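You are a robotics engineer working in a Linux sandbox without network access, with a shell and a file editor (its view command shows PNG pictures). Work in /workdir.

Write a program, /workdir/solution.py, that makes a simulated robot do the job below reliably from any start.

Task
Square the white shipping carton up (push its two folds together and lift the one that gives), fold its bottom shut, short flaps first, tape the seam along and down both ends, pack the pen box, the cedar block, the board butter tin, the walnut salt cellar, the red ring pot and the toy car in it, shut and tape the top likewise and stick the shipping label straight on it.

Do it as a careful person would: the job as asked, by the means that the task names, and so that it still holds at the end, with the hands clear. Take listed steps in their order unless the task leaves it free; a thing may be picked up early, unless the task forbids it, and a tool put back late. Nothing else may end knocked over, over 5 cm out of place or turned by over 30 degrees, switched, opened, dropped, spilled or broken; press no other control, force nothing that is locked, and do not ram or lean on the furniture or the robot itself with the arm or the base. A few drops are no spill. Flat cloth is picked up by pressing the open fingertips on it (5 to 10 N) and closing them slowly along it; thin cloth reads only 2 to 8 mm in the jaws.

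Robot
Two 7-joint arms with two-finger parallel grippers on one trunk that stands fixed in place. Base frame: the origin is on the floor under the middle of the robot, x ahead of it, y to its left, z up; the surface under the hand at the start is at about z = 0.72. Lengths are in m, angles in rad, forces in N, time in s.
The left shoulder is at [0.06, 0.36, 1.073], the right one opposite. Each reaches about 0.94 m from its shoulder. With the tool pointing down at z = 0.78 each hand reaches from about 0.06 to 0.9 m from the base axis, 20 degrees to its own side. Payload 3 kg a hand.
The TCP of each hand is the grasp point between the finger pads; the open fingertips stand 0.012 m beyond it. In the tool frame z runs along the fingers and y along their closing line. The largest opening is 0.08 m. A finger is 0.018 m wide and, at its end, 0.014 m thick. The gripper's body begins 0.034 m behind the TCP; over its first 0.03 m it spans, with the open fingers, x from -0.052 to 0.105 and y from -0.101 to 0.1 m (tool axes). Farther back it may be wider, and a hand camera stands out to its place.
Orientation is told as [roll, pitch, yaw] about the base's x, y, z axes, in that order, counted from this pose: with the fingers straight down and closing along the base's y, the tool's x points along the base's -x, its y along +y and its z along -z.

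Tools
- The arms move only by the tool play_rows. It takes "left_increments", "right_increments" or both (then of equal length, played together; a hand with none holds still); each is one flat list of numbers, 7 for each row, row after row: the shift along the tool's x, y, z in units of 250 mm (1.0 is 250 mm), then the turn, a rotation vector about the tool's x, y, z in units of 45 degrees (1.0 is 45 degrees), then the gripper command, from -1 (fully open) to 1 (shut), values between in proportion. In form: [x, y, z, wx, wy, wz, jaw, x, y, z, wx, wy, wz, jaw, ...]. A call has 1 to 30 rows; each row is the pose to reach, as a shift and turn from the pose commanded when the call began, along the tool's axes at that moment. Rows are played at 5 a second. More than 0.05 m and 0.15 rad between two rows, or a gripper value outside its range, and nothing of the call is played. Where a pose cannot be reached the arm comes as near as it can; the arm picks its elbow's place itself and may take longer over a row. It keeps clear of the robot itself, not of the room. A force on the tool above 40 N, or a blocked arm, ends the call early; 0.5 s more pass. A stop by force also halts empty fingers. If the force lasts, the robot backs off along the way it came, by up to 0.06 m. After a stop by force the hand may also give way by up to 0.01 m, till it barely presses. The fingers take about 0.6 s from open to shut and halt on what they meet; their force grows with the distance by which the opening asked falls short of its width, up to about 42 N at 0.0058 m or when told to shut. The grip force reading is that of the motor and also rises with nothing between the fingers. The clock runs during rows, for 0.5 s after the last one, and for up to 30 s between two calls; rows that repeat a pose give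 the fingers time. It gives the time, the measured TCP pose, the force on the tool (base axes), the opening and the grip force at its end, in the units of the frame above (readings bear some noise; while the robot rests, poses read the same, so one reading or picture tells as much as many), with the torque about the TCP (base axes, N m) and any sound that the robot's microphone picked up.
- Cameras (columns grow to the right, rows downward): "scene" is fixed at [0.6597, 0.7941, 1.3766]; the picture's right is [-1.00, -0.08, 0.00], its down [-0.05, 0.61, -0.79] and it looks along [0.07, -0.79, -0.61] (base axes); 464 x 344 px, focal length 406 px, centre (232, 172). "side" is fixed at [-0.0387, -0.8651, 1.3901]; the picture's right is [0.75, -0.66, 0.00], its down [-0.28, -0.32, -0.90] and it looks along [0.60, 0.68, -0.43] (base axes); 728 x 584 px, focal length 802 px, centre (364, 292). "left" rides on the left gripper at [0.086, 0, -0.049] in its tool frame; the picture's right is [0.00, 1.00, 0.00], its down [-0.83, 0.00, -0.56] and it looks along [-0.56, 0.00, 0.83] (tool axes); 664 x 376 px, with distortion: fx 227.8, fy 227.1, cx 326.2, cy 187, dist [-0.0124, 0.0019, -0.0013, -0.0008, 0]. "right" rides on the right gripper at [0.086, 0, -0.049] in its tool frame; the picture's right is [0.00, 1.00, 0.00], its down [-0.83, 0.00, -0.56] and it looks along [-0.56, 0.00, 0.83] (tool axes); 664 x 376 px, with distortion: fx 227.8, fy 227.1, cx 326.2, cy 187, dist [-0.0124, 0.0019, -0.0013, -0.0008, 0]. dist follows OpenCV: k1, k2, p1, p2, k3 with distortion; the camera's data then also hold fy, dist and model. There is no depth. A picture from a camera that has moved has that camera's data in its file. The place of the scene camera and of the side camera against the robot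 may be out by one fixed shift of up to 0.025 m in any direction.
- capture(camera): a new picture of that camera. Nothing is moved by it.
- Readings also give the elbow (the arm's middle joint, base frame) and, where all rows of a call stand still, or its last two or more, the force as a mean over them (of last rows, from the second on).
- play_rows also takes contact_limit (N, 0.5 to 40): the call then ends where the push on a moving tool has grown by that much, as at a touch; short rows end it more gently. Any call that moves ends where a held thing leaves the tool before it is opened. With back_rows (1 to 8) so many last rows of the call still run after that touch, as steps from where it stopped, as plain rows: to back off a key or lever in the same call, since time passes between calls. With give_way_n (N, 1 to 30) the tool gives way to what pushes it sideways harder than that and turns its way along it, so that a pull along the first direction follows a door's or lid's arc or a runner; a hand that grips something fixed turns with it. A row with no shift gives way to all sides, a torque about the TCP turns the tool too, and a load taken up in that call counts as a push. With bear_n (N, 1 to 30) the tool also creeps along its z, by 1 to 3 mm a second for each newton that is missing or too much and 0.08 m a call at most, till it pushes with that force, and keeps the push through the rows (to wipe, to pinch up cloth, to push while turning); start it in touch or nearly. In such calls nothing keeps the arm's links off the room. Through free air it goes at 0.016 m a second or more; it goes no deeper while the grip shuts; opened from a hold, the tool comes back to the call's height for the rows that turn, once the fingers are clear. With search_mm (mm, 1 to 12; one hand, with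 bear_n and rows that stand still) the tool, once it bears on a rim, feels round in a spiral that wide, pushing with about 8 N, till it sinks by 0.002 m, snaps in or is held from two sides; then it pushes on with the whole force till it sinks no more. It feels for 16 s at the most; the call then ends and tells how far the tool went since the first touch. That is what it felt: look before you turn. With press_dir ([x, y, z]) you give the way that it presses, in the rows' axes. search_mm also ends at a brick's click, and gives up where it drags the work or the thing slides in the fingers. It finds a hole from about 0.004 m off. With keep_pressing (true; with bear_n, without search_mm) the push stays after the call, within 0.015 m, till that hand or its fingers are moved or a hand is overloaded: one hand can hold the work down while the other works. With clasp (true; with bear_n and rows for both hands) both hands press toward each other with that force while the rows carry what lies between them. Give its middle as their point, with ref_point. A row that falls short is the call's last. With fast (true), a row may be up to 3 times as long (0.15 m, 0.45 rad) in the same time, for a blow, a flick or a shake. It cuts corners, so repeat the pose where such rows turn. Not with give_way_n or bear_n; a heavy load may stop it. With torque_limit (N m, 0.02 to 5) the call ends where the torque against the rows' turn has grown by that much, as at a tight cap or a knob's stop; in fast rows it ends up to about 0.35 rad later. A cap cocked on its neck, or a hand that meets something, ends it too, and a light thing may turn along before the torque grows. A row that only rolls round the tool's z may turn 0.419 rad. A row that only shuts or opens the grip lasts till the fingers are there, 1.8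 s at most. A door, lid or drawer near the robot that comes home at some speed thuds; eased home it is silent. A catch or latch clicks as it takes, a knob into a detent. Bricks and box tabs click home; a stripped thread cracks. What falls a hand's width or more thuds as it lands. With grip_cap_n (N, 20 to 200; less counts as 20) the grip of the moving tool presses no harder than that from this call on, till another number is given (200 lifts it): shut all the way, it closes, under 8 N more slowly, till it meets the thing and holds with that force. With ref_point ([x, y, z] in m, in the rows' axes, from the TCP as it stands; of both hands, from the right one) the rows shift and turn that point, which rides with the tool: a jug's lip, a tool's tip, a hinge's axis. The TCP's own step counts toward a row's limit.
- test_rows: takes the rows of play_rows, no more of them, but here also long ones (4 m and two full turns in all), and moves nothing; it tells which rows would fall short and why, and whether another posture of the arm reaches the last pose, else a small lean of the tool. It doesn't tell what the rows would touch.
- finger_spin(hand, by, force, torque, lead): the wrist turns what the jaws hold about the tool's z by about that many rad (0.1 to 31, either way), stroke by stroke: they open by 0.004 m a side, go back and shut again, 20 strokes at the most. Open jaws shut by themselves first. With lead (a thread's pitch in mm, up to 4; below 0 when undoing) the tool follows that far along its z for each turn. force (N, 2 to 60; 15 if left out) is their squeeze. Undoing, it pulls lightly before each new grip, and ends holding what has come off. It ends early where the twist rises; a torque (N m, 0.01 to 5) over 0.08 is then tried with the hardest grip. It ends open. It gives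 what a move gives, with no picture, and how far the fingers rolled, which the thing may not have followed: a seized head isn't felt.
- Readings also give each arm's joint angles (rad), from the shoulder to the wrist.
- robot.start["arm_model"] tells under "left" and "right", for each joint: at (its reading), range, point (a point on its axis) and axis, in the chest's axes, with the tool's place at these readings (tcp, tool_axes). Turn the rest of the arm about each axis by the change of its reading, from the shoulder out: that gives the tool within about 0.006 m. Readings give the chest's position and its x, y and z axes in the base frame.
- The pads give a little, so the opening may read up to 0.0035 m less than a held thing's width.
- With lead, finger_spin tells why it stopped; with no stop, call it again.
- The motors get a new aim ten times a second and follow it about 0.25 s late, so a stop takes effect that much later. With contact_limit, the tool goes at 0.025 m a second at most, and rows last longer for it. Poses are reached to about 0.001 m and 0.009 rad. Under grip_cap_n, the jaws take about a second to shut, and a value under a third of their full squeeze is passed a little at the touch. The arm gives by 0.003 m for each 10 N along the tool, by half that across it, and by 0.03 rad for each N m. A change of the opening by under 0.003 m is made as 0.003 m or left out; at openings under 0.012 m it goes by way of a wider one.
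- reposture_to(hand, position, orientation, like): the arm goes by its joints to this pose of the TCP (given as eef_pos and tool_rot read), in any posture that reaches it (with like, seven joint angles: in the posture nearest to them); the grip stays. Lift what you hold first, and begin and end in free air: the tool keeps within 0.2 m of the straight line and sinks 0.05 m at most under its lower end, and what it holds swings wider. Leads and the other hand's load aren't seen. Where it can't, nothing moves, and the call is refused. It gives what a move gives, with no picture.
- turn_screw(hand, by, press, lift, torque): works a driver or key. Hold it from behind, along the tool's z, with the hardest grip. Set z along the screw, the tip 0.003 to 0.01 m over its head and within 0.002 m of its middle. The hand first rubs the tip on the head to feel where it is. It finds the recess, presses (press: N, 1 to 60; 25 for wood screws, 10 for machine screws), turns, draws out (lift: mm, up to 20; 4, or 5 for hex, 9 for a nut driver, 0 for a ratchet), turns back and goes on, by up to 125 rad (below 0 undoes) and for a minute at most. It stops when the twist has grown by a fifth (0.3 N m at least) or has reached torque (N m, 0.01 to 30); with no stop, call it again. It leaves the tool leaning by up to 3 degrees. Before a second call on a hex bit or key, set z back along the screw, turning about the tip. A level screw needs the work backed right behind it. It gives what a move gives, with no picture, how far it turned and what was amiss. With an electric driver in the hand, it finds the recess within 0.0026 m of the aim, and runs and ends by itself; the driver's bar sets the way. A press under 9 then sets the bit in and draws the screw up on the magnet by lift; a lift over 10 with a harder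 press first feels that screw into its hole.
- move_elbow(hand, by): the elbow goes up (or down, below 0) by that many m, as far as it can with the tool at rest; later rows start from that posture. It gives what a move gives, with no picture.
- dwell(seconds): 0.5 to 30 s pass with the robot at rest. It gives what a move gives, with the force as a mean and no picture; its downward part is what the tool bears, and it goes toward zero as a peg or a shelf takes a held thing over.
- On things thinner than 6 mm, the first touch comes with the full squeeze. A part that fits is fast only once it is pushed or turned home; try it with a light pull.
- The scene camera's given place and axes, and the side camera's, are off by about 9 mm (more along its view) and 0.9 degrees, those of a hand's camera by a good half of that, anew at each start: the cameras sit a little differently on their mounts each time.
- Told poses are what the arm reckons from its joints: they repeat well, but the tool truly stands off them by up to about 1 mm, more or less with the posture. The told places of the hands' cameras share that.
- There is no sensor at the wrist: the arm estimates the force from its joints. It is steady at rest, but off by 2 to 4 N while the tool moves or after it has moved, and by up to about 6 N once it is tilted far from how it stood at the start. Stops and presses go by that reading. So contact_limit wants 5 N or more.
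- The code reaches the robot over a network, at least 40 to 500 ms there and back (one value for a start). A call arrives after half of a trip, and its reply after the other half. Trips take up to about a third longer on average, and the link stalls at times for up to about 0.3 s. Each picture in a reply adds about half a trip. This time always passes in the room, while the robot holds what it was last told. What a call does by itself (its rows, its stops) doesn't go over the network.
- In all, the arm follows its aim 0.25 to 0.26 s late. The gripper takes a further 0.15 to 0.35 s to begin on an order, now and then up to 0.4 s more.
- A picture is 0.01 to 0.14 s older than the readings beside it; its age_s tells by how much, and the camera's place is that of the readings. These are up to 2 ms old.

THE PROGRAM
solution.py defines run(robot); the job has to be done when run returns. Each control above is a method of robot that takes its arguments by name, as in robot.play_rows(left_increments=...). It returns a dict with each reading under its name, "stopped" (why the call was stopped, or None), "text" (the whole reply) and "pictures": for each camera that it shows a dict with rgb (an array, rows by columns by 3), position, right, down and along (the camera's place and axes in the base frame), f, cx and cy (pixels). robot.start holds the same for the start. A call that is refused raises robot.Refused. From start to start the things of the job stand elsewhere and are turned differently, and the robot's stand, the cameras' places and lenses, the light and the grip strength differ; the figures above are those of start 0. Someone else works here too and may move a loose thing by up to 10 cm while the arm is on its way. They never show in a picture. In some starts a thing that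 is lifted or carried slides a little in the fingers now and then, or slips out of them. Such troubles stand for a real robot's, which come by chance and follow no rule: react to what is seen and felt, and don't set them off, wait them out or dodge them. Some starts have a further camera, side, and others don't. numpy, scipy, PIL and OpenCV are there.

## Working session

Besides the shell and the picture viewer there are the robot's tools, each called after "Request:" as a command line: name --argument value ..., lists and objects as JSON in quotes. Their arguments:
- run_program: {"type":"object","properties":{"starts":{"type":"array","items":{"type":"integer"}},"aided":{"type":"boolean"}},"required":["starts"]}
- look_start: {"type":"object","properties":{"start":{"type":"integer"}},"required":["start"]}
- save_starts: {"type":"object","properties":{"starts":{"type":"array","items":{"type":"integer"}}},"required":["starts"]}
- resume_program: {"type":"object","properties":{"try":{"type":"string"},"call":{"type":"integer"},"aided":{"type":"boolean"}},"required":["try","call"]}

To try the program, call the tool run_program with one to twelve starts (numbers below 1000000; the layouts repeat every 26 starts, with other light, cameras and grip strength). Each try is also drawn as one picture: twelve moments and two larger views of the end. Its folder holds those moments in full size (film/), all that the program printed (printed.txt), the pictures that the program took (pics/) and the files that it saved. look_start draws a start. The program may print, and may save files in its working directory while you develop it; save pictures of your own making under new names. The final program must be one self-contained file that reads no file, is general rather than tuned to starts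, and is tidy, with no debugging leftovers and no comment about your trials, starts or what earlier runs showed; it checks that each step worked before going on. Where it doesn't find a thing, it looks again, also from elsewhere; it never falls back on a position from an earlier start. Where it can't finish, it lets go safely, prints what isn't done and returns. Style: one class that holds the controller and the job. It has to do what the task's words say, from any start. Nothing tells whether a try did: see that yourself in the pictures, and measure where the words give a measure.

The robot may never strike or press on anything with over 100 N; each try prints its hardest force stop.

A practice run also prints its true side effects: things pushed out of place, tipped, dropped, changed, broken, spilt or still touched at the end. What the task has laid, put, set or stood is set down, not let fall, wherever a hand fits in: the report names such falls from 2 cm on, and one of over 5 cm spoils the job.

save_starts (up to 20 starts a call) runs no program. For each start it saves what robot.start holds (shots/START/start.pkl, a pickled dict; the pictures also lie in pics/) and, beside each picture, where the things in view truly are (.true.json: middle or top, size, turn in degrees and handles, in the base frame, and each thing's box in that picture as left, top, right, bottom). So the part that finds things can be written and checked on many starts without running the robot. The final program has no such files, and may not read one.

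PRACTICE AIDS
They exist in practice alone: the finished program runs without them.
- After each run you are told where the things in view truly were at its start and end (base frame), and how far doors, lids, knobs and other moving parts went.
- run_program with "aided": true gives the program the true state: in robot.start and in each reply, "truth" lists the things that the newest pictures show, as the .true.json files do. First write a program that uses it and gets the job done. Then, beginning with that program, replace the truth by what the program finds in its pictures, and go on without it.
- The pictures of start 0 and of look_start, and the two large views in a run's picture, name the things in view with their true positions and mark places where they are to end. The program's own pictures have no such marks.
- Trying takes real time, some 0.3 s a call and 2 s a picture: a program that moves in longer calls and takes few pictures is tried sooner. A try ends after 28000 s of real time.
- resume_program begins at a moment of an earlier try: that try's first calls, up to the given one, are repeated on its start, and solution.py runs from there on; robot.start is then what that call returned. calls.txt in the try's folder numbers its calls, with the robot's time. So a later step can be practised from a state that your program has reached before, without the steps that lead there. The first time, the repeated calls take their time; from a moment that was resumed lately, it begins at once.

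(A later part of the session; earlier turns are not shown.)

```bash
cd /workdir && ls src && cat src/p2_vision.py src/p2z_fit.py
```

```text
aid.py
p0_head.py
p1_motion.py
p2_vision.py
p2z_fit.py
p3_job.py
p4_job.py
p5_job.py
p6_job.py
p7_job.py
p9_run.py
    # ------------------------------------------------------------------ cameras

    def make_view(self, hand, picture):
        """An undistorted picture with its camera's pose, as told and as corrected."""
        K = np.array([[picture["f"], 0, picture["cx"]], [0, picture.get("fy", picture["f"]), picture["cy"]], [0, 0, 1]])
        rgb = np.ascontiguousarray(picture["rgb"], np.uint8)
        maps = cv2.initUndistortRectifyMap(K, np.array(picture.get("dist", [0] * 5), float), None, K,
                                           rgb.shape[1::-1], cv2.CV_32FC1)
        axes = np.column_stack([picture["right"], picture["down"], picture["along"]])
        told = frame(picture["position"], Rotation.from_matrix(axes).as_matrix())
        rgb = cv2.remap(rgb, *maps, cv2.INTER_CUBIC, borderMode=cv2.BORDER_REPLICATE)
        r, g, b = np.log(rgb.astype(np.float32) + 12).transpose(2, 0, 1)
        return SimpleNamespace(rgb=rgb, tones=np.dstack([(r + g + b) / 3, r - g, g - b]), slopes={}, K=K, hand=hand,
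                               told=told, pose=told @ self.correction[hand], clear=self.clear_part(K, rgb.shape[:2]))

    @staticmethod
    def clear_part(K, shape):
        """1 where neither the open fingers nor the border spoil a hand camera's picture."""
        clear = np.pad(np.ones((shape[0] - 8, shape[1] - 8), np.float32), 4)
        for side in (1, -1):
            corners = [[x, side * y, z] for z, wide, thick in ((0.016, 0.014, 0.059), (-0.03, 0.02, 0.072))
                       for x in (-wide, wide) for y in (0.035, thick)]
            local = apply(np.linalg.inv(HAND_CAMERA), corners)
            cv2.fillConvexPoly(clear, cv2.convexHull(((local / local[:, 2:]) @ K.T)[:, :2].astype(np.int32)), 0)
        return clear

    def capture(self, hand):
        return self.make_view(hand, self.call("capture", camera=hand)["pictures"][hand])

    def look(self, *hands):
        """Let the hands come to rest and take a picture with each."""
        self.play({hand: [(self.aimed[hand], self.opening[hand])] for hand in hands})
        return [self.capture(hand) for hand in hands]

    @staticmethod
    def viewpoint(target, azimuth, slant, distance):
        """The tool pose whose camera looks at the target from that azimuth and slant from the vertical."""
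        out = turn(Z, azimuth) @ X
        along, right = -(out * sin(slant) + Z * cos(slant)), np.cross(out, Z)
        camera = frame(np.asarray(target) - distance * along, np.column_stack([right, np.cross(along, right), along]))
        return camera @ np.linalg.inv(HAND_CAMERA)

    # ------------------------------------------------------------------ fitting outlines to pictures
    # An outline is a function of parameters (x, y, heading, ...) and of the camera's place. It gives points on a
    # thing's edges, the edges' directions, the directions into their faces and which points are in sight.

    @staticmethod
    def project(view, points):
        local = (points - view.pose[:3, 3]) @ view.pose[:3, :3]
        return (local / np.maximum(local[..., 2:], 1e-3)) @ view.K.T[:, :2]

    @staticmethod
    def sample(image, pixels):
        """The image at these pixels, zero outside it."""
        flat = pixels.reshape(-1, 2).astype(np.float32)
        flat = np.pad(flat, ((0, 4096 - len(flat) % 4096), (0, 0))).reshape(-1, 4096, 2)
        values = cv2.remap(image, flat[..., 0], flat[..., 1], cv2.INTER_LINEAR)
        return values.reshape(-1, *image.shape[2:])[:pixels.size // 2].reshape(pixels.shape[:-1] + image.shape[2:])

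    @staticmethod
    def slopes(view, blur):
        """Gradients of brightness and of two colour contrasts, across and down the picture."""
        if blur not in view.slopes:
            tones = cv2.GaussianBlur(view.tones @ np.float32([[1, 0, 0], [0, 1.5, 1.5], [0, 1.5, 0]]), (0, 0), blur)
            view.slopes[blur] = [cv2.Sobel(tones, -1, dx, 1 - dx) * view.clear[..., None] * (0.3 + 0.25 * blur) / 2
                                 for dx in (1, 0)]
        return view.slopes[blur]

    def normals(self, view, points, along, inward):
        """Pixels of edge points, and the edges' outward normals in the picture."""
        pixels = self.project(view, points)
        normal = (self.project(view, points + 0.001 * along) - pixels)[..., ::-1] * [1, -1]
        normal /= np.linalg.norm(normal, axis=-1, keepdims=True) + 1e-9
        inside = np.sum((self.project(view, points + 0.001 * inward) - pixels) * normal, -1, keepdims=True)
        return pixels, np.where(inside > 0, -normal, normal)

    def contrast(self, view, blur, pixels, normal):
        """How plain an edge with that normal is at these pixels; one that is brighter inside counts more."""
        gx, gy = (self.sample(slope, pixels) for slope in self.slopes(view, blur))
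        across = gx * normal[..., :1] + gy * normal[..., 1:]
        along = gx * normal[..., 1:] - gy * normal[..., :1]
        across[..., 0] *= np.where(across[..., 0] > 0, 0.6, 1)
        return np.maximum(np.linalg.norm(across, axis=-1) - np.linalg.norm(along, axis=-1), 0)

    def in_sight(self, view, outline, p):
        points, along, inward, visible = outline(p, view.pose[:3, 3])
        index = np.flatnonzero(visible & (self.sample(view.clear, self.project(view, points)) > 0.99))
        return index, points[index], along[index], inward[index]

    def search(self, views, outline, p, shift, swing, step=0.004):
        """The best of all shifts and turns of an outline on the table, as parameters."""
        moves = np.array(list(itertools.product(np.arange(-shift, shift + step / 2, step), repeat=2)))
        turns = np.arange(-swing, swing + 1, 2.0)
        scores, middle = np.zeros((len(turns), len(moves))), np.r_[p[:2], 0]
        for view in views:
            edges = self.in_sight(view, outline, p)[1:]
            points, along, inward = (part[::1 + len(part) // 130] for part in edges)
            for k, angle in enumerate(turns):
                R = turn(Z, angle)
                turned = (points - middle) @ R.T + middle
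                normal = self.normals(view, turned, along @ R.T, inward @ R.T)[1]
                pixels = self.project(view, turned + np.pad(moves, ((0, 0), (0, 1)))[:, None]).astype(np.float32)
                scores[k] += np.tanh(self.contrast(view, 1.8, pixels, normal.astype(np.float32)) / 0.12).sum(1)
        k, m = np.unravel_index(scores.argmax(), scores.shape)
        return np.r_[p[:2] + moves[m], p[2] + turns[k], p[3:]]

    def scan(self, views, outline, p, index, values):
        """The parameters with the best of these values in one place."""
        def score(value):
            total = 0
            for view in views:
                edges = self.in_sight(view, outline, np.r_[p[:index], value, p[index + 1:]])[1:]
                total += np.sum(np.tanh(self.contrast(view, 1.2, *self.normals(view, *edges)) / 0.12) - 0.35)
            return total

        return np.r_[p[:index], max(values, key=score), p[index + 1:]]

    def snap(self, view, outline, p, reach):
        """For each edge point in sight: the nearest plain edge in the picture, its normal and a weight."""
        index, *edges = self.in_sight(view, outline, p)
        pixels, normal = self.normals(view, *edges)
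        steps = np.arange(-reach, reach + 0.1, 0.25)
        probes = (pixels[:, None, None] + steps[:, None, None] * normal[:, None, None]
                  + np.array([-2.0, 0, 2])[:, None] * (normal[:, None, None, ::-1] * [1, -1]))
        strength = self.contrast(view, 0.8, probes, normal[:, None, None]).mean(2)
        best = (strength * (1 - 0.5 * (steps / reach) ** 2)).argmax(1)
        weight = np.tanh(strength[np.arange(len(best)), best] / 0.1) * (np.abs(steps[best]) < reach - 0.2)
        return index, pixels + steps[best, None] * normal, normal, weight

    def misses(self, view, outline, p, snapped):
        index, targets, normal, weight = snapped
        return weight * np.sum((self.project(view, outline(p, view.pose[:3, 3])[0][index]) - targets) * normal, 1)

    def refine(self, views, outline, p, slack, reaches=(4, 3, 2, 2)):
        """Pull an outline onto the pictures' edges. Returns its parameters and the share of it that was seen."""
        for reach in reaches:
            snapped, start = [self.snap(view, outline, p, reach) for view in views], p
            p = least_squares(lambda q: np.concatenate([self.misses(view, outline, q, edges) for view, edges
                                                        in zip(views, snapped)] + [(q - start) / slack]),
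                              p, loss="soft_l1", f_scale=0.4, x_scale=slack, max_nfev=8).x
        return p, np.mean([self.share_seen(view, outline, p, edges) for view, edges in zip(views, snapped)])

    def share_seen(self, view, outline, p, snapped):
        weight = snapped[3]
        return np.sum((weight > 0.4) & (np.abs(self.misses(view, outline, p, snapped)) < weight)) / max(len(weight), 20)

    # ------------------------------------------------------------------ seeing the carton

    @staticmethod
    def carton_outline(T, shear, upper, lower, eye):
        """The edges of the carton's twelve panels; the flap angles follow the order of FLAPS."""
        side = 0.085 * np.array([cos(shear), sin(shear), 0])
        corners = [-0.12 * X - side, 0.12 * X - side, 0.12 * X + side, -0.12 * X + side]
        panels, drawn = [], []
        for k in range(4):
            span, hinge = corners[(k + 1) % 4] - corners[k], (SHORT_HINGE if k % 2 else LONG_HINGE) * Z
            way = unit(span)
            out = np.array([way[1], -way[0], 0])
            start = corners[k] + out * BOARD / 2
            panels.append([start - hinge, span, 2 * hinge])
            drawn.append([lower > 25, upper[k] > 25, abs(shear - 90) < 70 or k % 2 == 0, abs(shear - 90) < 70 or k % 2 == 1])
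            for up, angle in ((1, upper[k]), (-1, lower)):
                panels.append([start + up * hinge + 0.003 * way, span - 0.006 * way,
                               FLAP * (up * Z * cos(angle) - out * sin(angle))])
                drawn.append([False, True, True, True])
        origin, a, b = (np.array(panels) @ T[:3, :3].T).transpose(1, 0, 2)
        origin = origin + T[:3, 3]
        normal = np.cross(a, b)
        normal /= np.linalg.norm(normal, axis=1, keepdims=True)
        height = np.sum((eye - origin) * normal, 1)
        face = origin + normal * np.sign(height)[:, None] * BOARD / 2
        long, short = np.linspace(0.06, 0.94, 12), np.linspace(0.12, 0.88, 6)
        s = np.r_[long, long, 0 * short, 0 * short + 1]
        t = np.r_[0 * long, 0 * long + 1, short, short]
        edge = np.repeat(range(4), [12, 12, 6, 6])
        points = (face[:, None] + s[:, None] * a[:, None] + t[:, None] * b[:, None]).reshape(-1, 3)
        along = np.stack([a, a, b, b], 1)[:, edge].reshape(-1, 3)
        inward = np.stack([b, -b, a, -a], 1)[:, edge].reshape(-1, 3)
        rays = points - eye
        with np.errstate(divide="ignore", invalid="ignore"):
            depth = -height / (rays @ normal.T)
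            hits = eye + depth[..., None] * rays[:, None] - origin
        hidden = (depth > 0) & (depth < 0.999) & (np.repeat(range(12), len(s))[:, None] != np.arange(12))
        for axis in (a, b):
            hidden &= np.abs(np.sum(hits * axis, 2) / np.sum(axis * axis, 1) - 0.5) < 0.53
        facing = np.abs(height) > 0.12 * np.linalg.norm(eye - origin, axis=1)
        visible = (np.array(drawn)[:, edge] & facing[:, None]).ravel() & ~hidden.any(1)
        return points, along, inward, visible

    def lying_outline(self, p, eye):
        """The carton on its lowest wall: that wall's middle and heading, and how far the tube is open."""
        middle = [0, -0.085 * cos(p[3]), BOARD + 0.085 * sin(p[3])]
        T = on_table(*p[:3]) @ frame(middle, np.column_stack([-Y, Z, -X]))
        return self.carton_outline(T, p[3], [0] * 4, 0, eye)

    def standing_outline(self, p, eye):
        """The standing box: its middle and heading, its corner angle and its four upper flaps."""
        T = raised(on_table(*p[:3]), self.deck - LONG_HINGE)
        return self.carton_outline(T, p[3], p[4:], 0 if self.deck == BOTTOM_UP else 90, eye)

    def fit_carton(self, views, outline, p, angles, slack):
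        """Fit the carton near where it is expected, else anywhere around; angles lists the values to try."""
        for shift, swing, step in ((0.024, 6, 0.004), (0.12, 46, 0.006)):
            q = self.search(views, outline, p, shift, swing, step)
            for _ in range(2):
                q = self.refine(views, outline, q, np.r_[slack[:3], np.full(len(p) - 3, 0.5)], (5, 4))[0]
                for index, values in angles.items():
                    q = self.scan(views, outline, q, index, values)
            q, share = self.refine(views, outline, q, slack)
            if share > 0.5:
                return q
        raise Trouble("the carton cannot be seen")

    def see_tube(self, views):
        p = np.r_[self.tube[:2, 3], heading(self.tube), self.shear]
        p = self.fit_carton(views, self.lying_outline, p, {3: np.arange(0, 110, 2)}, np.array([0.01, 0.01, 3, 5]))
        self.tube, self.shear = on_table(*p[:3]), p[3]

    def see_box(self, views):
        p = np.r_[self.box[:2, 3], heading(self.box), 90, [self.flaps[flap] for flap in FLAPS]]
        slack = np.array([0.01, 0.01, 3] + [5] * 5)
        if self.strips:
            p = self.fit_carton(views, lambda q, eye: self.standing_outline(np.r_[q, [90] * 5], eye), p[:3], {}, slack[:3])
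        else:
            angles = {3: np.arange(80, 101, 2), **{index: np.arange(-12, 100, 3) for index in (4, 6, 5, 7)}}
            p = self.fit_carton(views, self.standing_outline, p, angles, slack)
            self.flaps = dict(zip(FLAPS, p[4:]))
        self.box = on_table(*p[:3])

    def find_carton(self):
        """Look at the carton with both hands' cameras, if need be from other places. Returns the views."""
        if self.tube is None:
            return self.calibrate()
        if self.box is None:
            see, target = self.see_tube, apply(self.tube, [0, -0.085 * cos(self.shear), 0.14 * sin(self.shear)])
        else:
            see, target = self.see_box, apply(self.box, (self.deck - 0.01) * Z)
        for azimuth, slant, distance in CARTON_VIEWS:
            self.rise(*HANDS)
            self.travel(**{hand: (self.viewpoint(target, side * azimuth, slant, distance), 0.08)
                           for hand, side in SIDE.items()})
            views = self.look(*HANDS)
            with suppress(Trouble):
                see(views)
                return views
        raise Trouble("the carton cannot be found")

    def calibrate(self):
        """Look at the flat carton from several sides and fit its place and the cameras' mounts to all views."""
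        self.correction, views = {hand: np.eye(4) for hand in HANDS}, []
        self.rise(*HANDS, height=1.0)
        for x, y, azimuth, slant, distance in CALIBRATION_VIEWS:
            self.travel(**{hand: self.viewpoint([x, side * y - 0.11, TABLE], side * azimuth, slant,
                                                distance + 0.015 * self.tries) for hand, side in SIDE.items()})
            views += self.look(*HANDS)
        self.fit_mounts(views)
        return views

    def fit_mounts(self, views):
        def mount(q):
            for hand, offset in zip(HANDS, q[4:].reshape(2, 6)):
                self.correction[hand] = frame(offset[:3], Rotation.from_rotvec(offset[3:]).as_matrix())
            for view in views:
                view.pose = view.told @ self.correction[view.hand]

        def misses(q):
            mount(q)
            return np.concatenate([self.misses(view, outline, q[:4], edges) for view, edges in zip(views, snapped)]
                                  + [50 * q[4:]])

        outline = self.lying_outline
        p = self.search(views[2:4], outline, np.array([0.72, -0.04, 0, 2]), 0.12 + 0.02 * self.tries,
                        24 + 6 * self.tries, 0.006)
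        snapped = [self.snap(view, outline, self.refine([view], outline, self.search([view], outline, p, 0.015, 2, 0.003),
                                                        [0.01, 0.01, 3, 0.1])[0], 4) for view in views]
        q = np.r_[p, np.zeros(12)]
        for reach in (4, 3, 2, 2):
            q = least_squares(misses, q, loss="cauchy", f_scale=0.5, x_scale=[0.01, 0.01, 1, 1] + [0.01] * 12,
                              max_nfev=8).x
            mount(q)
            snapped = [self.snap(view, outline, q[:4], reach) for view in views]
        if min(self.share_seen(view, outline, q[:4], edges) for view, edges in zip(views, snapped)) < 0.65:
            raise Trouble("the flat carton cannot be seen")
        self.tube, self.shear = on_table(*q[:3]), q[3]
        card = apply(self.tube, list(itertools.product(np.linspace(-0.12, 0.12, 9), np.linspace(-0.27, 0.1, 13), [0.008])))
        for hand in HANDS:
            self.white[hand] = np.median(np.concatenate([
                self.sample(view.tones, pixels)[self.sample(view.clear, pixels) > 0.99]
                for view in views if view.hand == hand for pixels in [self.project(view, card)]]), 0)

    # ------------------------------------------------------------------ seeing things by their colours

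    @staticmethod
    def likeness(tones, colour):
        low, high = np.transpose(TONES[colour])
        inside = np.minimum(tones - low, high - tones) / [0.3, 0.07, 0.09]
        return np.prod(np.clip(0.5 + inside, 0, 1), -1).astype(np.float32)

    def paint(self, view, solids, T, level, step, size):
        """One mask for each solid of a thing at T, as the camera sees it cast on a level plane."""
        eye, canvas = view.pose[:3, 3], np.zeros((2 * size + 1,) * 2, np.uint8)
        for k, (_, length, width, u, v, low, high) in enumerate(solids):
            rim = ([(a * length / 2, b * width / 2) for a in (1, -1) for b in (1, -1)] if width
                   else [(cos(a) * length / 2, sin(a) * length / 2) for a in range(0, 360, 15)])
            rays = apply(T, [[u + a, v + b, z] for a, b in rim for z in (low, high)]) - eye
            cast = (eye + rays * (level - eye[2]) / rays[:, 2:] - T[:3, 3])[:, 1::-1] / step + size
            cv2.fillConvexPoly(canvas, cv2.convexHull(np.round(cast * 16).astype(np.int32)), k + 1, cv2.LINE_8, 4)
        return [(canvas == k + 1).astype(np.float32) for k in range(len(solids))]

    def match(self, view, solids, T, reach, turns, step):
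        """The shift and turn of a thing from T at which its colours fit the picture best, and how well they do."""
        level = T[2, 3] + np.mean([solid[5:] for solid in solids])
        size = int((max(math.hypot(abs(u) + length / 2, abs(v) + (width or length) / 2) + high - low
                        for _, length, width, u, v, low, high in solids) + 0.012) / step)
        steps = int(reach / step)
        grid = np.mgrid[-size - steps:size + steps + 1, -size - steps:size + steps + 1].transpose(1, 2, 0) * step
        pixels = self.project(view, np.dstack([T[:2, 3] + grid, np.full(grid.shape[:2], level)]))
        tones, clear = self.sample(view.tones, pixels) - self.white[view.hand], self.sample(view.clear, pixels)
        colours = {solid[0] for solid in solids}
        likeness = {colour: clear * self.likeness(tones, colour) for colour in colours}
        best = (-1, T)
        for angle in turns:
            turned = frame(T[:3, 3], turn(Z, angle) @ T[:3, :3])
            masks, score = self.paint(view, solids, turned, level, step, size), 0
            for colour in colours:
                mask = sum(mask for mask, solid in zip(masks, solids) if solid[0] == colour)
                core, halo = (cv2.GaussianBlur(mask, (0, 0), blur / step) for blur in (0.0015, 0.006))
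                kernel = core - 0.7 * halo
                score = score + cv2.matchTemplate(likeness[colour], kernel / (np.sum(kernel * mask) + 1), cv2.TM_CCORR)
            i, j = np.unravel_index(score.argmax(), score.shape)
            if score[i, j] / len(colours) > best[0]:
                best = (score[i, j] / len(colours), shifted(turned, step * np.array([i - steps, j - steps, 0])))
        return best

    def coverage(self, view, colour, points):
        """The share of these points that has that colour, over the last axis of points."""
        pixels = self.project(view, points)
        likeness = self.likeness(self.sample(view.tones, pixels) - self.white[view.hand], colour)
        return np.mean(likeness * self.sample(view.clear, pixels), -1)

    def spot(self, view, name, near, reach):
        """How well a thing is seen within reach of a pose, and its pose."""
        solids = SOLIDS[name]
        turnable = any(width or u for _, _, width, u, *_ in solids)
        T = self.match(view, solids, near, reach, np.arange(0, 360, 10) if turnable else [0], 0.003)[1]
        if name in GOODS:
            ring = apply(T, [(GOODS[name].width / 2 + 0.015) * turn(Z, angle) @ X for angle in range(0, 360, 6)])
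            T[2, 3] = TABLE + BOARD_TOP * (self.coverage(view, "board", ring) > self.coverage(view, "table", ring))
        T = self.match(view, solids, T, 0.02, np.arange(-8, 9, 4) if turnable else [0], 0.0015)[1]
        return self.match(view, solids, T, 0.004, np.arange(-3, 3.1, 0.75) if turnable else [0], 0.0007)

    def sight(self, hand, name, lookouts):
        """Look for a thing from one lookout after the other; each is a tool pose with the middle of what it covers."""
        best = (0.3, None)
        for lookout, area in lookouts:
            self.travel(**{hand: [self.lifted(hand, 0.97), (lookout, 0.08)]})
            best = max(best, self.spot(self.look(hand)[0], name, area, 0.24), key=lambda found: found[0])
            if best[0] > 0.55:
                break
        if best[1] is None:
            raise Trouble(f"the {name} cannot be found")
        return best[1]

    def home_in(self, hand, name, T, hover):
        """Look at a thing from its hover pose till two looks agree."""
        for _ in range(3):
            self.travel(**{hand: [raised(hover(T), max(0.0, self.aimed[hand][2, 3] - hover(T)[2, 3])), hover(T)]})
            before = T
            score, T = self.spot(self.look(hand)[0], name, before, 0.06)
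            if score < 0.3:
                break
            if np.linalg.norm(T[:2, 3] - before[:2, 3]) < 0.012:
                return T
        raise Trouble(f"the {name} is not where it was seen")
```

```bash
cd /workdir && cat src/p3_job.py src/p4_job.py src/p5_job.py
```

```text
    # ------------------------------------------------------------------ squaring the carton up

    @staticmethod
    def at_left_fold(flat, push, lean=0.0):
        return flat @ frame([0, 0.129 - push, 0.0135], turn(X, lean) @ aim(-Z, Y))

    @staticmethod
    def at_right_fold(flat, angle, push):
        y = -0.129 - 0.17 * cos(angle) - BOARD * min(1, 1.2 * sin(angle)) + push
        z = max(0.0135, 0.0045 + 0.17 * sin(angle) - np.interp(angle, [80, 100], [0, 0.004]))
        return flat @ frame([0, y, z], aim(-Z, Y))

    def push_folds(self):
        """Slide the flat carton to a clear place, push its folds together and lift the right one."""
        goal = on_table(0.68, -0.055, 0)
        self.travel(raised(self.at_left_fold(self.tube, 0), 0.22), raised(self.at_right_fold(self.tube, 0, 0), 0.22))
        self.see_tube(self.look(*HANDS))
        flat = self.tube
        left, right = self.at_left_fold(flat, -0.006, 12), self.at_right_fold(flat, 0, -0.008)
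        self.travel([(raised(left, 0.1), 0.04), raised(left, 0.03)], [(raised(right, 0.1), 0.04), raised(right, 0.03)])
        self.move(left, right, contact_limit=12)
        way = [blend(flat, goal, t) for t in np.linspace(0, 1, 6)]
        self.move([self.at_left_fold(at, 0.007, 12) for at in way],
                  [self.at_right_fold(at, 0, 0.007) for at in way], pace=0.006, twist=2)
        self.tube = goal
        if (self.give("left") - self.give("right"))[1] < 0.004:
            raise Trouble("the folds are not between the hands")
        self.move(self.at_left_fold(goal, 0.014), self.at_right_fold(goal, 0, 0.014), pace=0.003, twist=3)
        arc = [(angle, np.interp(angle, [8, 25], [0.014, 0.003])) for angle in (6, 10, 15, 20, 25, 33, 42, 50)]
        self.move([self.at_left_fold(goal, push) for _, push in arc],
                  [self.at_right_fold(goal, angle, push) for angle, push in arc], pace=0.008)
        self.move(right=[self.at_right_fold(goal, angle, 0.003) for angle in (40, 30, 20)]
                  + [self.at_right_fold(goal, 8, -0.006)], pace=0.015)
        self.move(left=self.at_left_fold(goal, -0.005), pace=0.005)
        self.shear = 10

    def break_creases(self):
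        """Pin the lowest flap down and fold the tube well past square, so that it stays open."""
        tube, start, level = self.tube, self.shear, aim([cos(12), 0, -sin(12)], Z)

        def pin(x, z):
            return tube @ frame([x, -0.065, z], level)

        self.travel(right=PARKED["right"])
        self.reposture("left", frame([0.50, 0.1, 0.95], level), "hold flap")
        near = self.at_right_fold(tube, start, -0.008)
        self.travel([(pin(-0.21, 0.21), 0), pin(-0.19, 0.1), pin(-0.17, 0.018)],
                    [(raised(near, 0.22), 0.04), raised(near, 0.15), raised(near, 0.03)])
        self.move([pin(-0.133, 0.018), pin(-0.133, 0.0095)], near, pace=0.008)
        self.move(right=[self.at_right_fold(tube, angle, 0.002) for angle in np.linspace(start, 134, 32)], pace=0.02)
        self.move(right=[self.at_right_fold(tube, angle, 0.002) for angle in np.linspace(134, 75, 12)]
                  + [self.at_right_fold(tube, 55, -0.005)], pace=0.03)
        self.shear = 74
        self.move([pin(-0.133, 0.025), pin(-0.2, 0.04)], raised(self.aimed["right"], 0.05), pace=0.02)
        self.travel([pin(-0.22, 0.21), frame([0.46, 0.14, 1.0], level)], [self.lifted("right"), PARKED["right"]])
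        self.reset("left")

    @staticmethod
    def clasp(middle, half, roll, droop):
        """Both hands on either side of a frame's origin, fingertips that far out along its y."""
        reach = half + FINGERTIP * cos(droop) + 0.007 * abs(sin(droop))
        return {hand: middle @ frame(side * reach * Y, turn(Y, roll) @ aim(-side * Y, Z) @ turn(Y, -droop))
                for hand, side in SIDE.items()}

    def close_clasp(self, poses):
        self.move(**poses, pace=0.005)
        if sum(self.give(hand) @ poses[hand][:3, 2] for hand in HANDS) > -0.004:
            raise Trouble("the carton is not between the hands")

    def move_clasped(self, stations, **options):
        self.move(**{hand: [station[hand] for station in stations] for hand in HANDS}, **options)

    def stand_up(self):
        """Clasp the end walls and stand the tube on its top flaps."""
        held = self.tube @ frame([0, -0.13 * cos(self.shear) / sin(self.shear), 0.13])
        self.park(*HANDS)
        for hand in HANDS:
            self.reposture(hand, self.clasp(shifted(held, [-0.04, 0, 0.12]), 0.19, -35, 13)[hand], "clasp")
        self.travel(**{hand: (T, 0.05) for hand, T in self.clasp(held, 0.15, -35, 13).items()})
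        self.close_clasp(self.clasp(held, 0.118, -35, 13))
        x, y = WORKPLACE[:2]
        stations = [self.clasp(raised(held, 0.06), 0.118, -35, 13)]
        stations += [self.clasp(frame([x + 0.043 * sin(a), y, 0.9 + 0.043 * cos(a)]), 0.118, a - 35, 13)
                     for a in range(0, 91, 10)]
        self.move_clasped(stations, pace=0.02, twist=6)
        self.box = on_table(x, y, -90)
        down = frame([x + 0.043, y, TABLE + 0.136])
        self.move(**self.clasp(down, 0.118, 55, 13), pace=0.008)
        self.move(**self.clasp(down, 0.15, 55, 13), pace=0.01)
        self.travel(**self.clasp(raised(down, 0.2), 0.2, 0, 30))
        self.reset(*HANDS)

    # ------------------------------------------------------------------ moving the box

    def stands_at(self, place):
        distance, angle = apart(self.box, on_table(*place))
        return distance < 0.015 and angle < 4

    def place_box(self, place):
        self.park(*HANDS)
        (self.drag_box if abs(self.flaps[0, -1]) < 15 else self.slide_box)(on_table(*place))

    def drag_box(self, goal):
        """Pinch the open box's right flap and lead the box over the table."""
        pinch = frame([0, 0.068 * sin(self.flaps[0, -1]) - HALF_WIDTH, self.deck + 0.068], aim(-Z, -X))
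        self.travel(right=[self.lifted("right"), (raised(self.box @ pinch, 0.075), 0.04)])
        self.move(right=self.box @ pinch, contact_limit=10)
        self.grip("right", 0, grip_cap_n=20)
        self.move(right=[blend(self.box, goal, t) @ pinch for t in np.linspace(0, 1, 9)], pace=0.015, twist=4.5)
        self.box = goal
        self.grip("right", 0.04)

    def slide_box(self, goal):
        """Clasp the side walls and slide the box over the table."""
        def held(box, half, lift=0.0):
            return self.clasp(raised(box, min(self.deck - 0.022, 0.14) + lift), half, 0, 13)

        for hand in HANDS:
            self.reposture(hand, held(self.box, 0.16, 0.2)[hand], "clasp")
        self.travel(**{hand: (T, 0.07) for hand, T in held(self.box, 0.115).items()})
        self.close_clasp(held(self.box, 0.084))
        self.move_clasped([held(blend(self.box, goal, t), 0.084) for t in np.linspace(0, 1, 5)], pace=0.01, twist=3)
        self.box = goal
        self.move(**held(goal, 0.115), pace=0.01)
        self.travel(**held(goal, 0.16, 0.2))
        self.reset(*HANDS)

    def turn_over(self):
        """Clasp the side walls and turn the box onto its taped bottom."""
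        def held(box, height, roll, half=0.084):
            return self.clasp(raised(box, height), half, roll, 13 * cos(roll))

        if not self.stands_at(WORKPLACE):
            return self.place_box(WORKPLACE)
        goal = on_table(*WORKPLACE)
        self.park(*HANDS)
        for hand in HANDS:
            self.reposture(hand, held(self.box, 0.28, -180, 0.15)[hand], "turn over")
        self.travel(**{hand: (T, 0.07) for hand, T in held(self.box, 0.115, -180, 0.11).items()})
        self.close_clasp(held(self.box, 0.115, -180))
        self.move_clasped([held(self.box, 0.19, roll) for roll in range(-180, 1, 10)], pace=0.02, twist=6)
        self.box, self.deck, self.flaps, self.strips = goal, UPRIGHT, dict.fromkeys(FLAPS, 0), 0
        self.move_clasped([held(goal, 0.19, 0), held(goal, 0.088, 0)], pace=0.015)
        self.move(**held(goal, 0.079, 0), pace=0.003)
        self.move(**held(goal, 0.079, 0, 0.12), pace=0.01)
        self.travel(**held(goal, 0.28, 0, 0.16))
        self.reset(*HANDS)

    # ------------------------------------------------------------------ flaps

    def on_deck(self, p, R=np.eye(3)):
        """A pose given in the box's axes, from the middle of its upper opening."""
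        return self.box @ frame(np.asarray(p) + self.deck * Z, R)

    def midway(self):
        """Where the middle between the long flaps' edges lies across the box."""
        return np.clip(FLAP * (sin(self.flaps[0, -1]) - sin(self.flaps[0, 1])) / 2, -0.003, 0.003)

    def at_short_flap(self, end, angle, press=0.004):
        """The shut fingertips ride on a short flap without sliding: on its edge, and past level on their corner."""
        inward = -end * X
        along, outward = inward * sin(angle) + Z * cos(angle), Z * sin(angle) - inward * cos(angle)
        if angle <= 90:
            tip = FLAP * along - 0.005 * inward - np.interp(angle, [40, 70], [press, 0]) * along
        else:
            tip = (FLAP - 0.019) * along + 0.014 * inward
        hinge = [end * HALF_LENGTH, 0.026 + self.midway(), SHORT_HINGE - LONG_HINGE]
        return self.on_deck(hinge + tip + 0.002 * outward * sin(angle) + FINGERTIP * Z, aim(-Z, -Y))

    def fold_short_flap(self, end):
        """Fold a short flap well into the box, so that it springs back only part of the way."""
        start = self.flaps[end, 0]
        first = self.at_short_flap(end, start)
        over = TABLE + self.deck + FLAP + 0.045
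        self.park("left")
        self.travel(right=[(raised(first, over - first[2, 3]), 0), raised(first, 0.012)])
        self.grip("right", 0)
        self.move(right=first, pace=0.005)
        self.move(right=[self.at_short_flap(end, angle) for angle in np.linspace(start, 125, 26)], contact_limit=16)
        self.flaps[end, 0] = 65
        self.move(right=[self.at_short_flap(end, angle, 0) for angle in np.linspace(125, 65, 7)], pace=0.03)

    def at_long_flap(self, side, angle, press=0.004):
        """The fingertips on the edge of a long flap, leaning in from its side."""
        inward = -side * Y
        along, outward = inward * sin(angle) + Z * cos(angle), Z * sin(angle) - inward * cos(angle)
        R = turn(X, -side * 30) @ aim(-Z, side * Y)
        tip = side * HALF_WIDTH * Y + (FLAP - np.interp(angle, [45, 80], [press, 0])) * along + 0.002 * outward
        if angle >= 60:
            tip -= 0.008 * (along + R[:, 0])
        return self.on_deck(tip - FINGERTIP * R[:, 2], R)

    def long_arc(self, side, start, end, press=0.004):
        return [self.at_long_flap(side, angle, press) for angle in np.linspace(start, end, int(abs(end - start) / 5) + 2)]

    def fold_right_flap(self):
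        """The left hand keeps the short flaps down until the right long flap covers them."""
        holder = self.on_deck([0, 0.044, 0.009], aim(-Z, Y))
        first, across = self.at_long_flap(-1, self.flaps[0, -1]), self.box[:3, 1]
        self.travel([(raised(holder, 0.12), 0.08), raised(holder, 0.05)],
                    [(raised(first, 0.06), 0.06), raised(first, 0.015)])
        self.move(left=holder, contact_limit=14)
        self.move(right=first, pace=0.005)
        self.move(right=self.long_arc(-1, self.flaps[0, -1], 40), pace=0.02)
        self.move(left=[shifted(holder, 0.11 * Z + 0.01 * across), shifted(holder, 0.13 * Z + 0.1 * across)], pace=0.02)
        self.move(right=self.long_arc(-1, 40, 92), pace=0.02)
        self.flaps.update({(0, -1): 42, (1, 0): 87, (-1, 0): 87})
        self.move(right=self.long_arc(-1, 90, 40, 0)[::2]
                  + [raised(self.at_long_flap(-1, 40), 0.03), shifted(first, 0.05 * Z - 0.1 * across)], pace=0.02)

    def fold_left_flap(self):
        first = self.at_long_flap(1, self.flaps[0, 1])
        self.travel(left=[(raised(first, 0.06), 0.06), raised(first, 0.01)], right=PARKED["right"])
        self.move(left=first, pace=0.005)
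        self.move(left=self.long_arc(1, self.flaps[0, 1], 92), pace=0.02)
        self.flaps[0, 1] = 42
        self.move(left=self.long_arc(1, 90, 40, 0)[::2] + [raised(self.at_long_flap(1, 40), 0.05)], pace=0.02)

    # ------------------------------------------------------------------ taping
    # A station of the gun is its roller's place along the seam, its height over the deck and the gun's slope.

    def straddle(self):
        """The left fingers press both long flaps shut near the close end, one on each."""
        pose = self.on_deck([-0.08, 0, 0.012], turn(Y, -15) @ aim(-Z, -X))
        self.travel(left=[(raised(pose, 0.113), 0.08), raised(pose, 0.075)])
        self.move(left=[raised(pose, 0.048), (raised(pose, 0.033), 0.06), (raised(pose, 0.018), 0.046),
                        (raised(pose, 0.007), 0.04), raised(pose, -0.002)], pace=0.005)
        if not 0.002 < self.give("left")[2] < 0.011:
            raise Trouble("the long flaps do not lie shut")

    def step_aside(self):
        """Take the left hand off the flaps and out to the box's side."""
        up = raised(self.aimed["left"], 0.03)
        self.move(left=up, pace=0.01)
        self.move(left=(shifted(up, 0.1 * self.box[:3, 1] + 0.03 * Z), 0.06))

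    def take_gun(self):
        """Take the gun close behind its roll, where a weak grip still presses the roller on."""
        def grasp(gun, forward=0.0):
            return gun @ frame([forward, 0, 0.029], DOWN @ turn(Y, -17))

        lookouts = [frame([0.70, -0.45, 1.0], DOWN), frame([0.62, -0.36, 1.08], DOWN),
                    self.viewpoint([0.76, -0.46, TABLE], -110, 35, 0.36)]
        gun = self.sight("right", "tape gun", [(lookout, on_table(0.75, -0.45, 0)) for lookout in lookouts])
        gun = self.home_in("right", "tape gun", gun, lambda T: T @ frame([-0.01, 0, 0.21], DOWN))
        if apart(gun, self.home_in("right", "tape gun", gun, lambda T: raised(grasp(T), 0.07)))[0] > 0.012:
            raise Trouble("the tape gun has moved")
        self.move(right=[(raised(grasp(gun), 0.05), 0.06), grasp(gun)], contact_limit=10)
        self.grip("right", 0.027)
        self.move(right=grasp(gun, 0.008), pace=0.002)
        if abs(self.grip("right", 0, grip_cap_n=200) - 0.022) > 0.003:
            raise Trouble("the jaws missed the tape gun's handle")
        self.gun_rest = self.aimed["right"] if self.gun_rest is None else self.gun_rest
        self.roller, self.unload = frame(R=turn(Y, 17)) @ frame([-0.171, -0.0335, 0]), self.return_gun
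        self.move(right=raised(self.aimed["right"], 0.02), pace=0.004)
        self.move(right=raised(self.aimed["right"], 0.23), pace=0.025)

    def gun_aloft(self):
        R = turn(Z, 30) @ turn(Y, -20) @ turn(X, 45) @ DOWN @ turn(Y, -17)
        return frame([0.70, -0.38, TABLE + self.deck + 0.21], R)

    def at_roller(self, along, height, slope):
        return self.on_deck([along, 0, height], aim(Y, -X * cos(slope) + Z * sin(slope))) @ np.linalg.inv(self.roller)

    def roll(self, *stations, pace=0.004, twist=4.0):
        self.move(right=[self.at_roller(*station) for station in stations], pace=pace, twist=twist)

    def press_roller(self, stations, normal, enough):
        """Step the roller into a face till the arm gives by enough. Returns the last station and the give."""
        for station in stations:
            self.roll(station)
            give = self.give("right", self.roller[:3, 3]) @ self.box[:3, :3] @ normal
            if give > enough:
                break
        if give < 0.4 * enough:
            raise Trouble("the roller does not meet the box")
        return station, give

    def tape_far_end(self):
        self.move(right=[self.gun_aloft(), self.at_roller(0.15, 0.04, 84), self.at_roller(0.147, -0.046, 95)], twist=6)
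        along = self.press_roller([(u, -0.046, 95) for u in np.arange(0.131, 0.118, -0.003)], X, 0.0075)[0][0]
        self.roll((along - 0.002, -0.035, 95), (along - 0.004, -0.006, 95))
        self.roll((0.128, 0, 94), (0.133, 0.011, 90), (0.125, 0.023, 85), (0.111, 0.023, 80), twist=3)

    def tape_seam(self):
        """Press the roller on the flaps, which tells how far it stands out of the hand, and run it along the seam."""
        (_, height, _), give = self.press_roller([(0.11, h, 80) for h in np.arange(0.0165, -0.002, -0.003)], Z, 0.0035)
        self.roller = self.roller @ frame((0.0138 - height - give) * X)
        self.roll((0.11, 0.0098, 80), (0.05, 0.0098, 80), pace=0.005)
        aside = self.on_deck([0, 0.068, 0.0095], turn(X, -40) @ aim(-Z, Y))
        self.step_aside()
        self.move(left=[shifted(aside, 0.06 * self.box[:3, 1] + 0.04 * Z), raised(aside, 0.02)])
        self.move(left=aside, pace=0.005)
        self.roll((-0.112, 0.0098, 70), pace=0.008)

    def tape_close_end(self):
        """Go wide round the edge, down the wall, and tip the gun till its blade cuts the tape."""
        self.roll((-0.118, 0.017, 60), (-0.133, 0.014, 40), (-0.145, 0.002, 20), (-0.145, -0.009, 14))
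        steady = self.on_deck([0.035, 0.058, 0.0085], turn(X, -10) @ aim(-Z, Y))
        self.move(left=[raised(self.aimed["left"], 0.015), raised(steady, 0.015)], pace=0.015)
        self.move(left=steady, pace=0.005)
        along = self.press_roller([(u, -0.009, 14) for u in np.arange(-0.136, -0.123, 0.002)], -X, 0.003)[0][0]
        self.roll((along + 0.001, -0.046, 14))
        self.strips += "rip" in self.sounds
        self.sounds = ""
        for slope in (40, 44, 48, 51):
            self.roll((along + 0.00015 * (slope - 10), -0.046, slope), twist=3)
            if "snap" in self.sounds:
                break

    def return_gun(self):
        """Take the gun off the box, the left hand out of its way, and lay it down where it was."""
        roller = np.linalg.inv(self.on_deck([0, 0, 0])) @ self.aimed["right"] @ self.roller
        along, across, height = roller[:3, 3]
        slope = math.degrees(math.atan2(roller[2, 0], -roller[0, 0]))
        way = []
        if abs(across) < 0.03:
            along = np.clip(1.4 * along, -0.17, 0.15) if height < 0.005 else along
            self.attempt(right=self.at_roller(along, height + 0.02 * (height >= 0.005), slope), pace=0.006)
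            way = [self.at_roller(along, 0.05, np.clip(slope, 60, 84)), self.at_roller(max(along, -0.05), 0.08, 72)]
        if self.aimed["left"][2, 3] < TABLE + self.deck + 0.05:
            self.step_aside()
            self.park("left")
        self.move(right=way + [self.gun_aloft(), raised(self.gun_rest, 0.22)], twist=7)
        if self.put_down("right", self.gun_rest):
            self.gun_rest = None

    def tape(self):
        """Up the far end, along the seam and down the close end in one strip."""
        if not self.stands_at(WORKPLACE):
            return self.place_box(WORKPLACE)
        self.travel(right=PARKED["right"])
        self.straddle()
        self.take_gun()
        self.sounds = ""
        self.tape_far_end()
        self.tape_seam()
        self.tape_close_end()
        self.return_gun()
        self.reset(*HANDS)

    def is_taped(self):
        """Whether the pictures show tape all along the seam and down both ends, and the gun is back."""
        if not self.strips or self.gun_rest is not None:
            return False
        self.travel(left=PARKED["left"],
                    right=self.viewpoint(self.on_deck([HALF_LENGTH, 0, -0.04])[:3, 3], heading(self.box) - 55, 47, 0.2))
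        far = self.look("right")
        self.travel(right=PARKED["right"])
        patch = np.array(list(itertools.product((-0.002, 0.002), (-0.012, -0.006, 0.006, 0.012))))
        depths = (0.009, 0.027, 0.044)[:3 if self.strips == 1 else 2]
        seam = [[[u + a, b, 0.002] for a, b in patch] for u in np.arange(-0.11, 0.12, 0.02)]
        ends = [[[[end * 0.124, b, a - depth] for a, b in patch] for depth in depths] for end in (1, -1)]
        return all(np.max([self.coverage(view, "tape", apply(self.on_deck([0, 0, 0]), points)) for view in views], 0).min() > 0.5
                   for views, points in ((self.views, seam), (far, ends[0]), (self.views, ends[1])))
```

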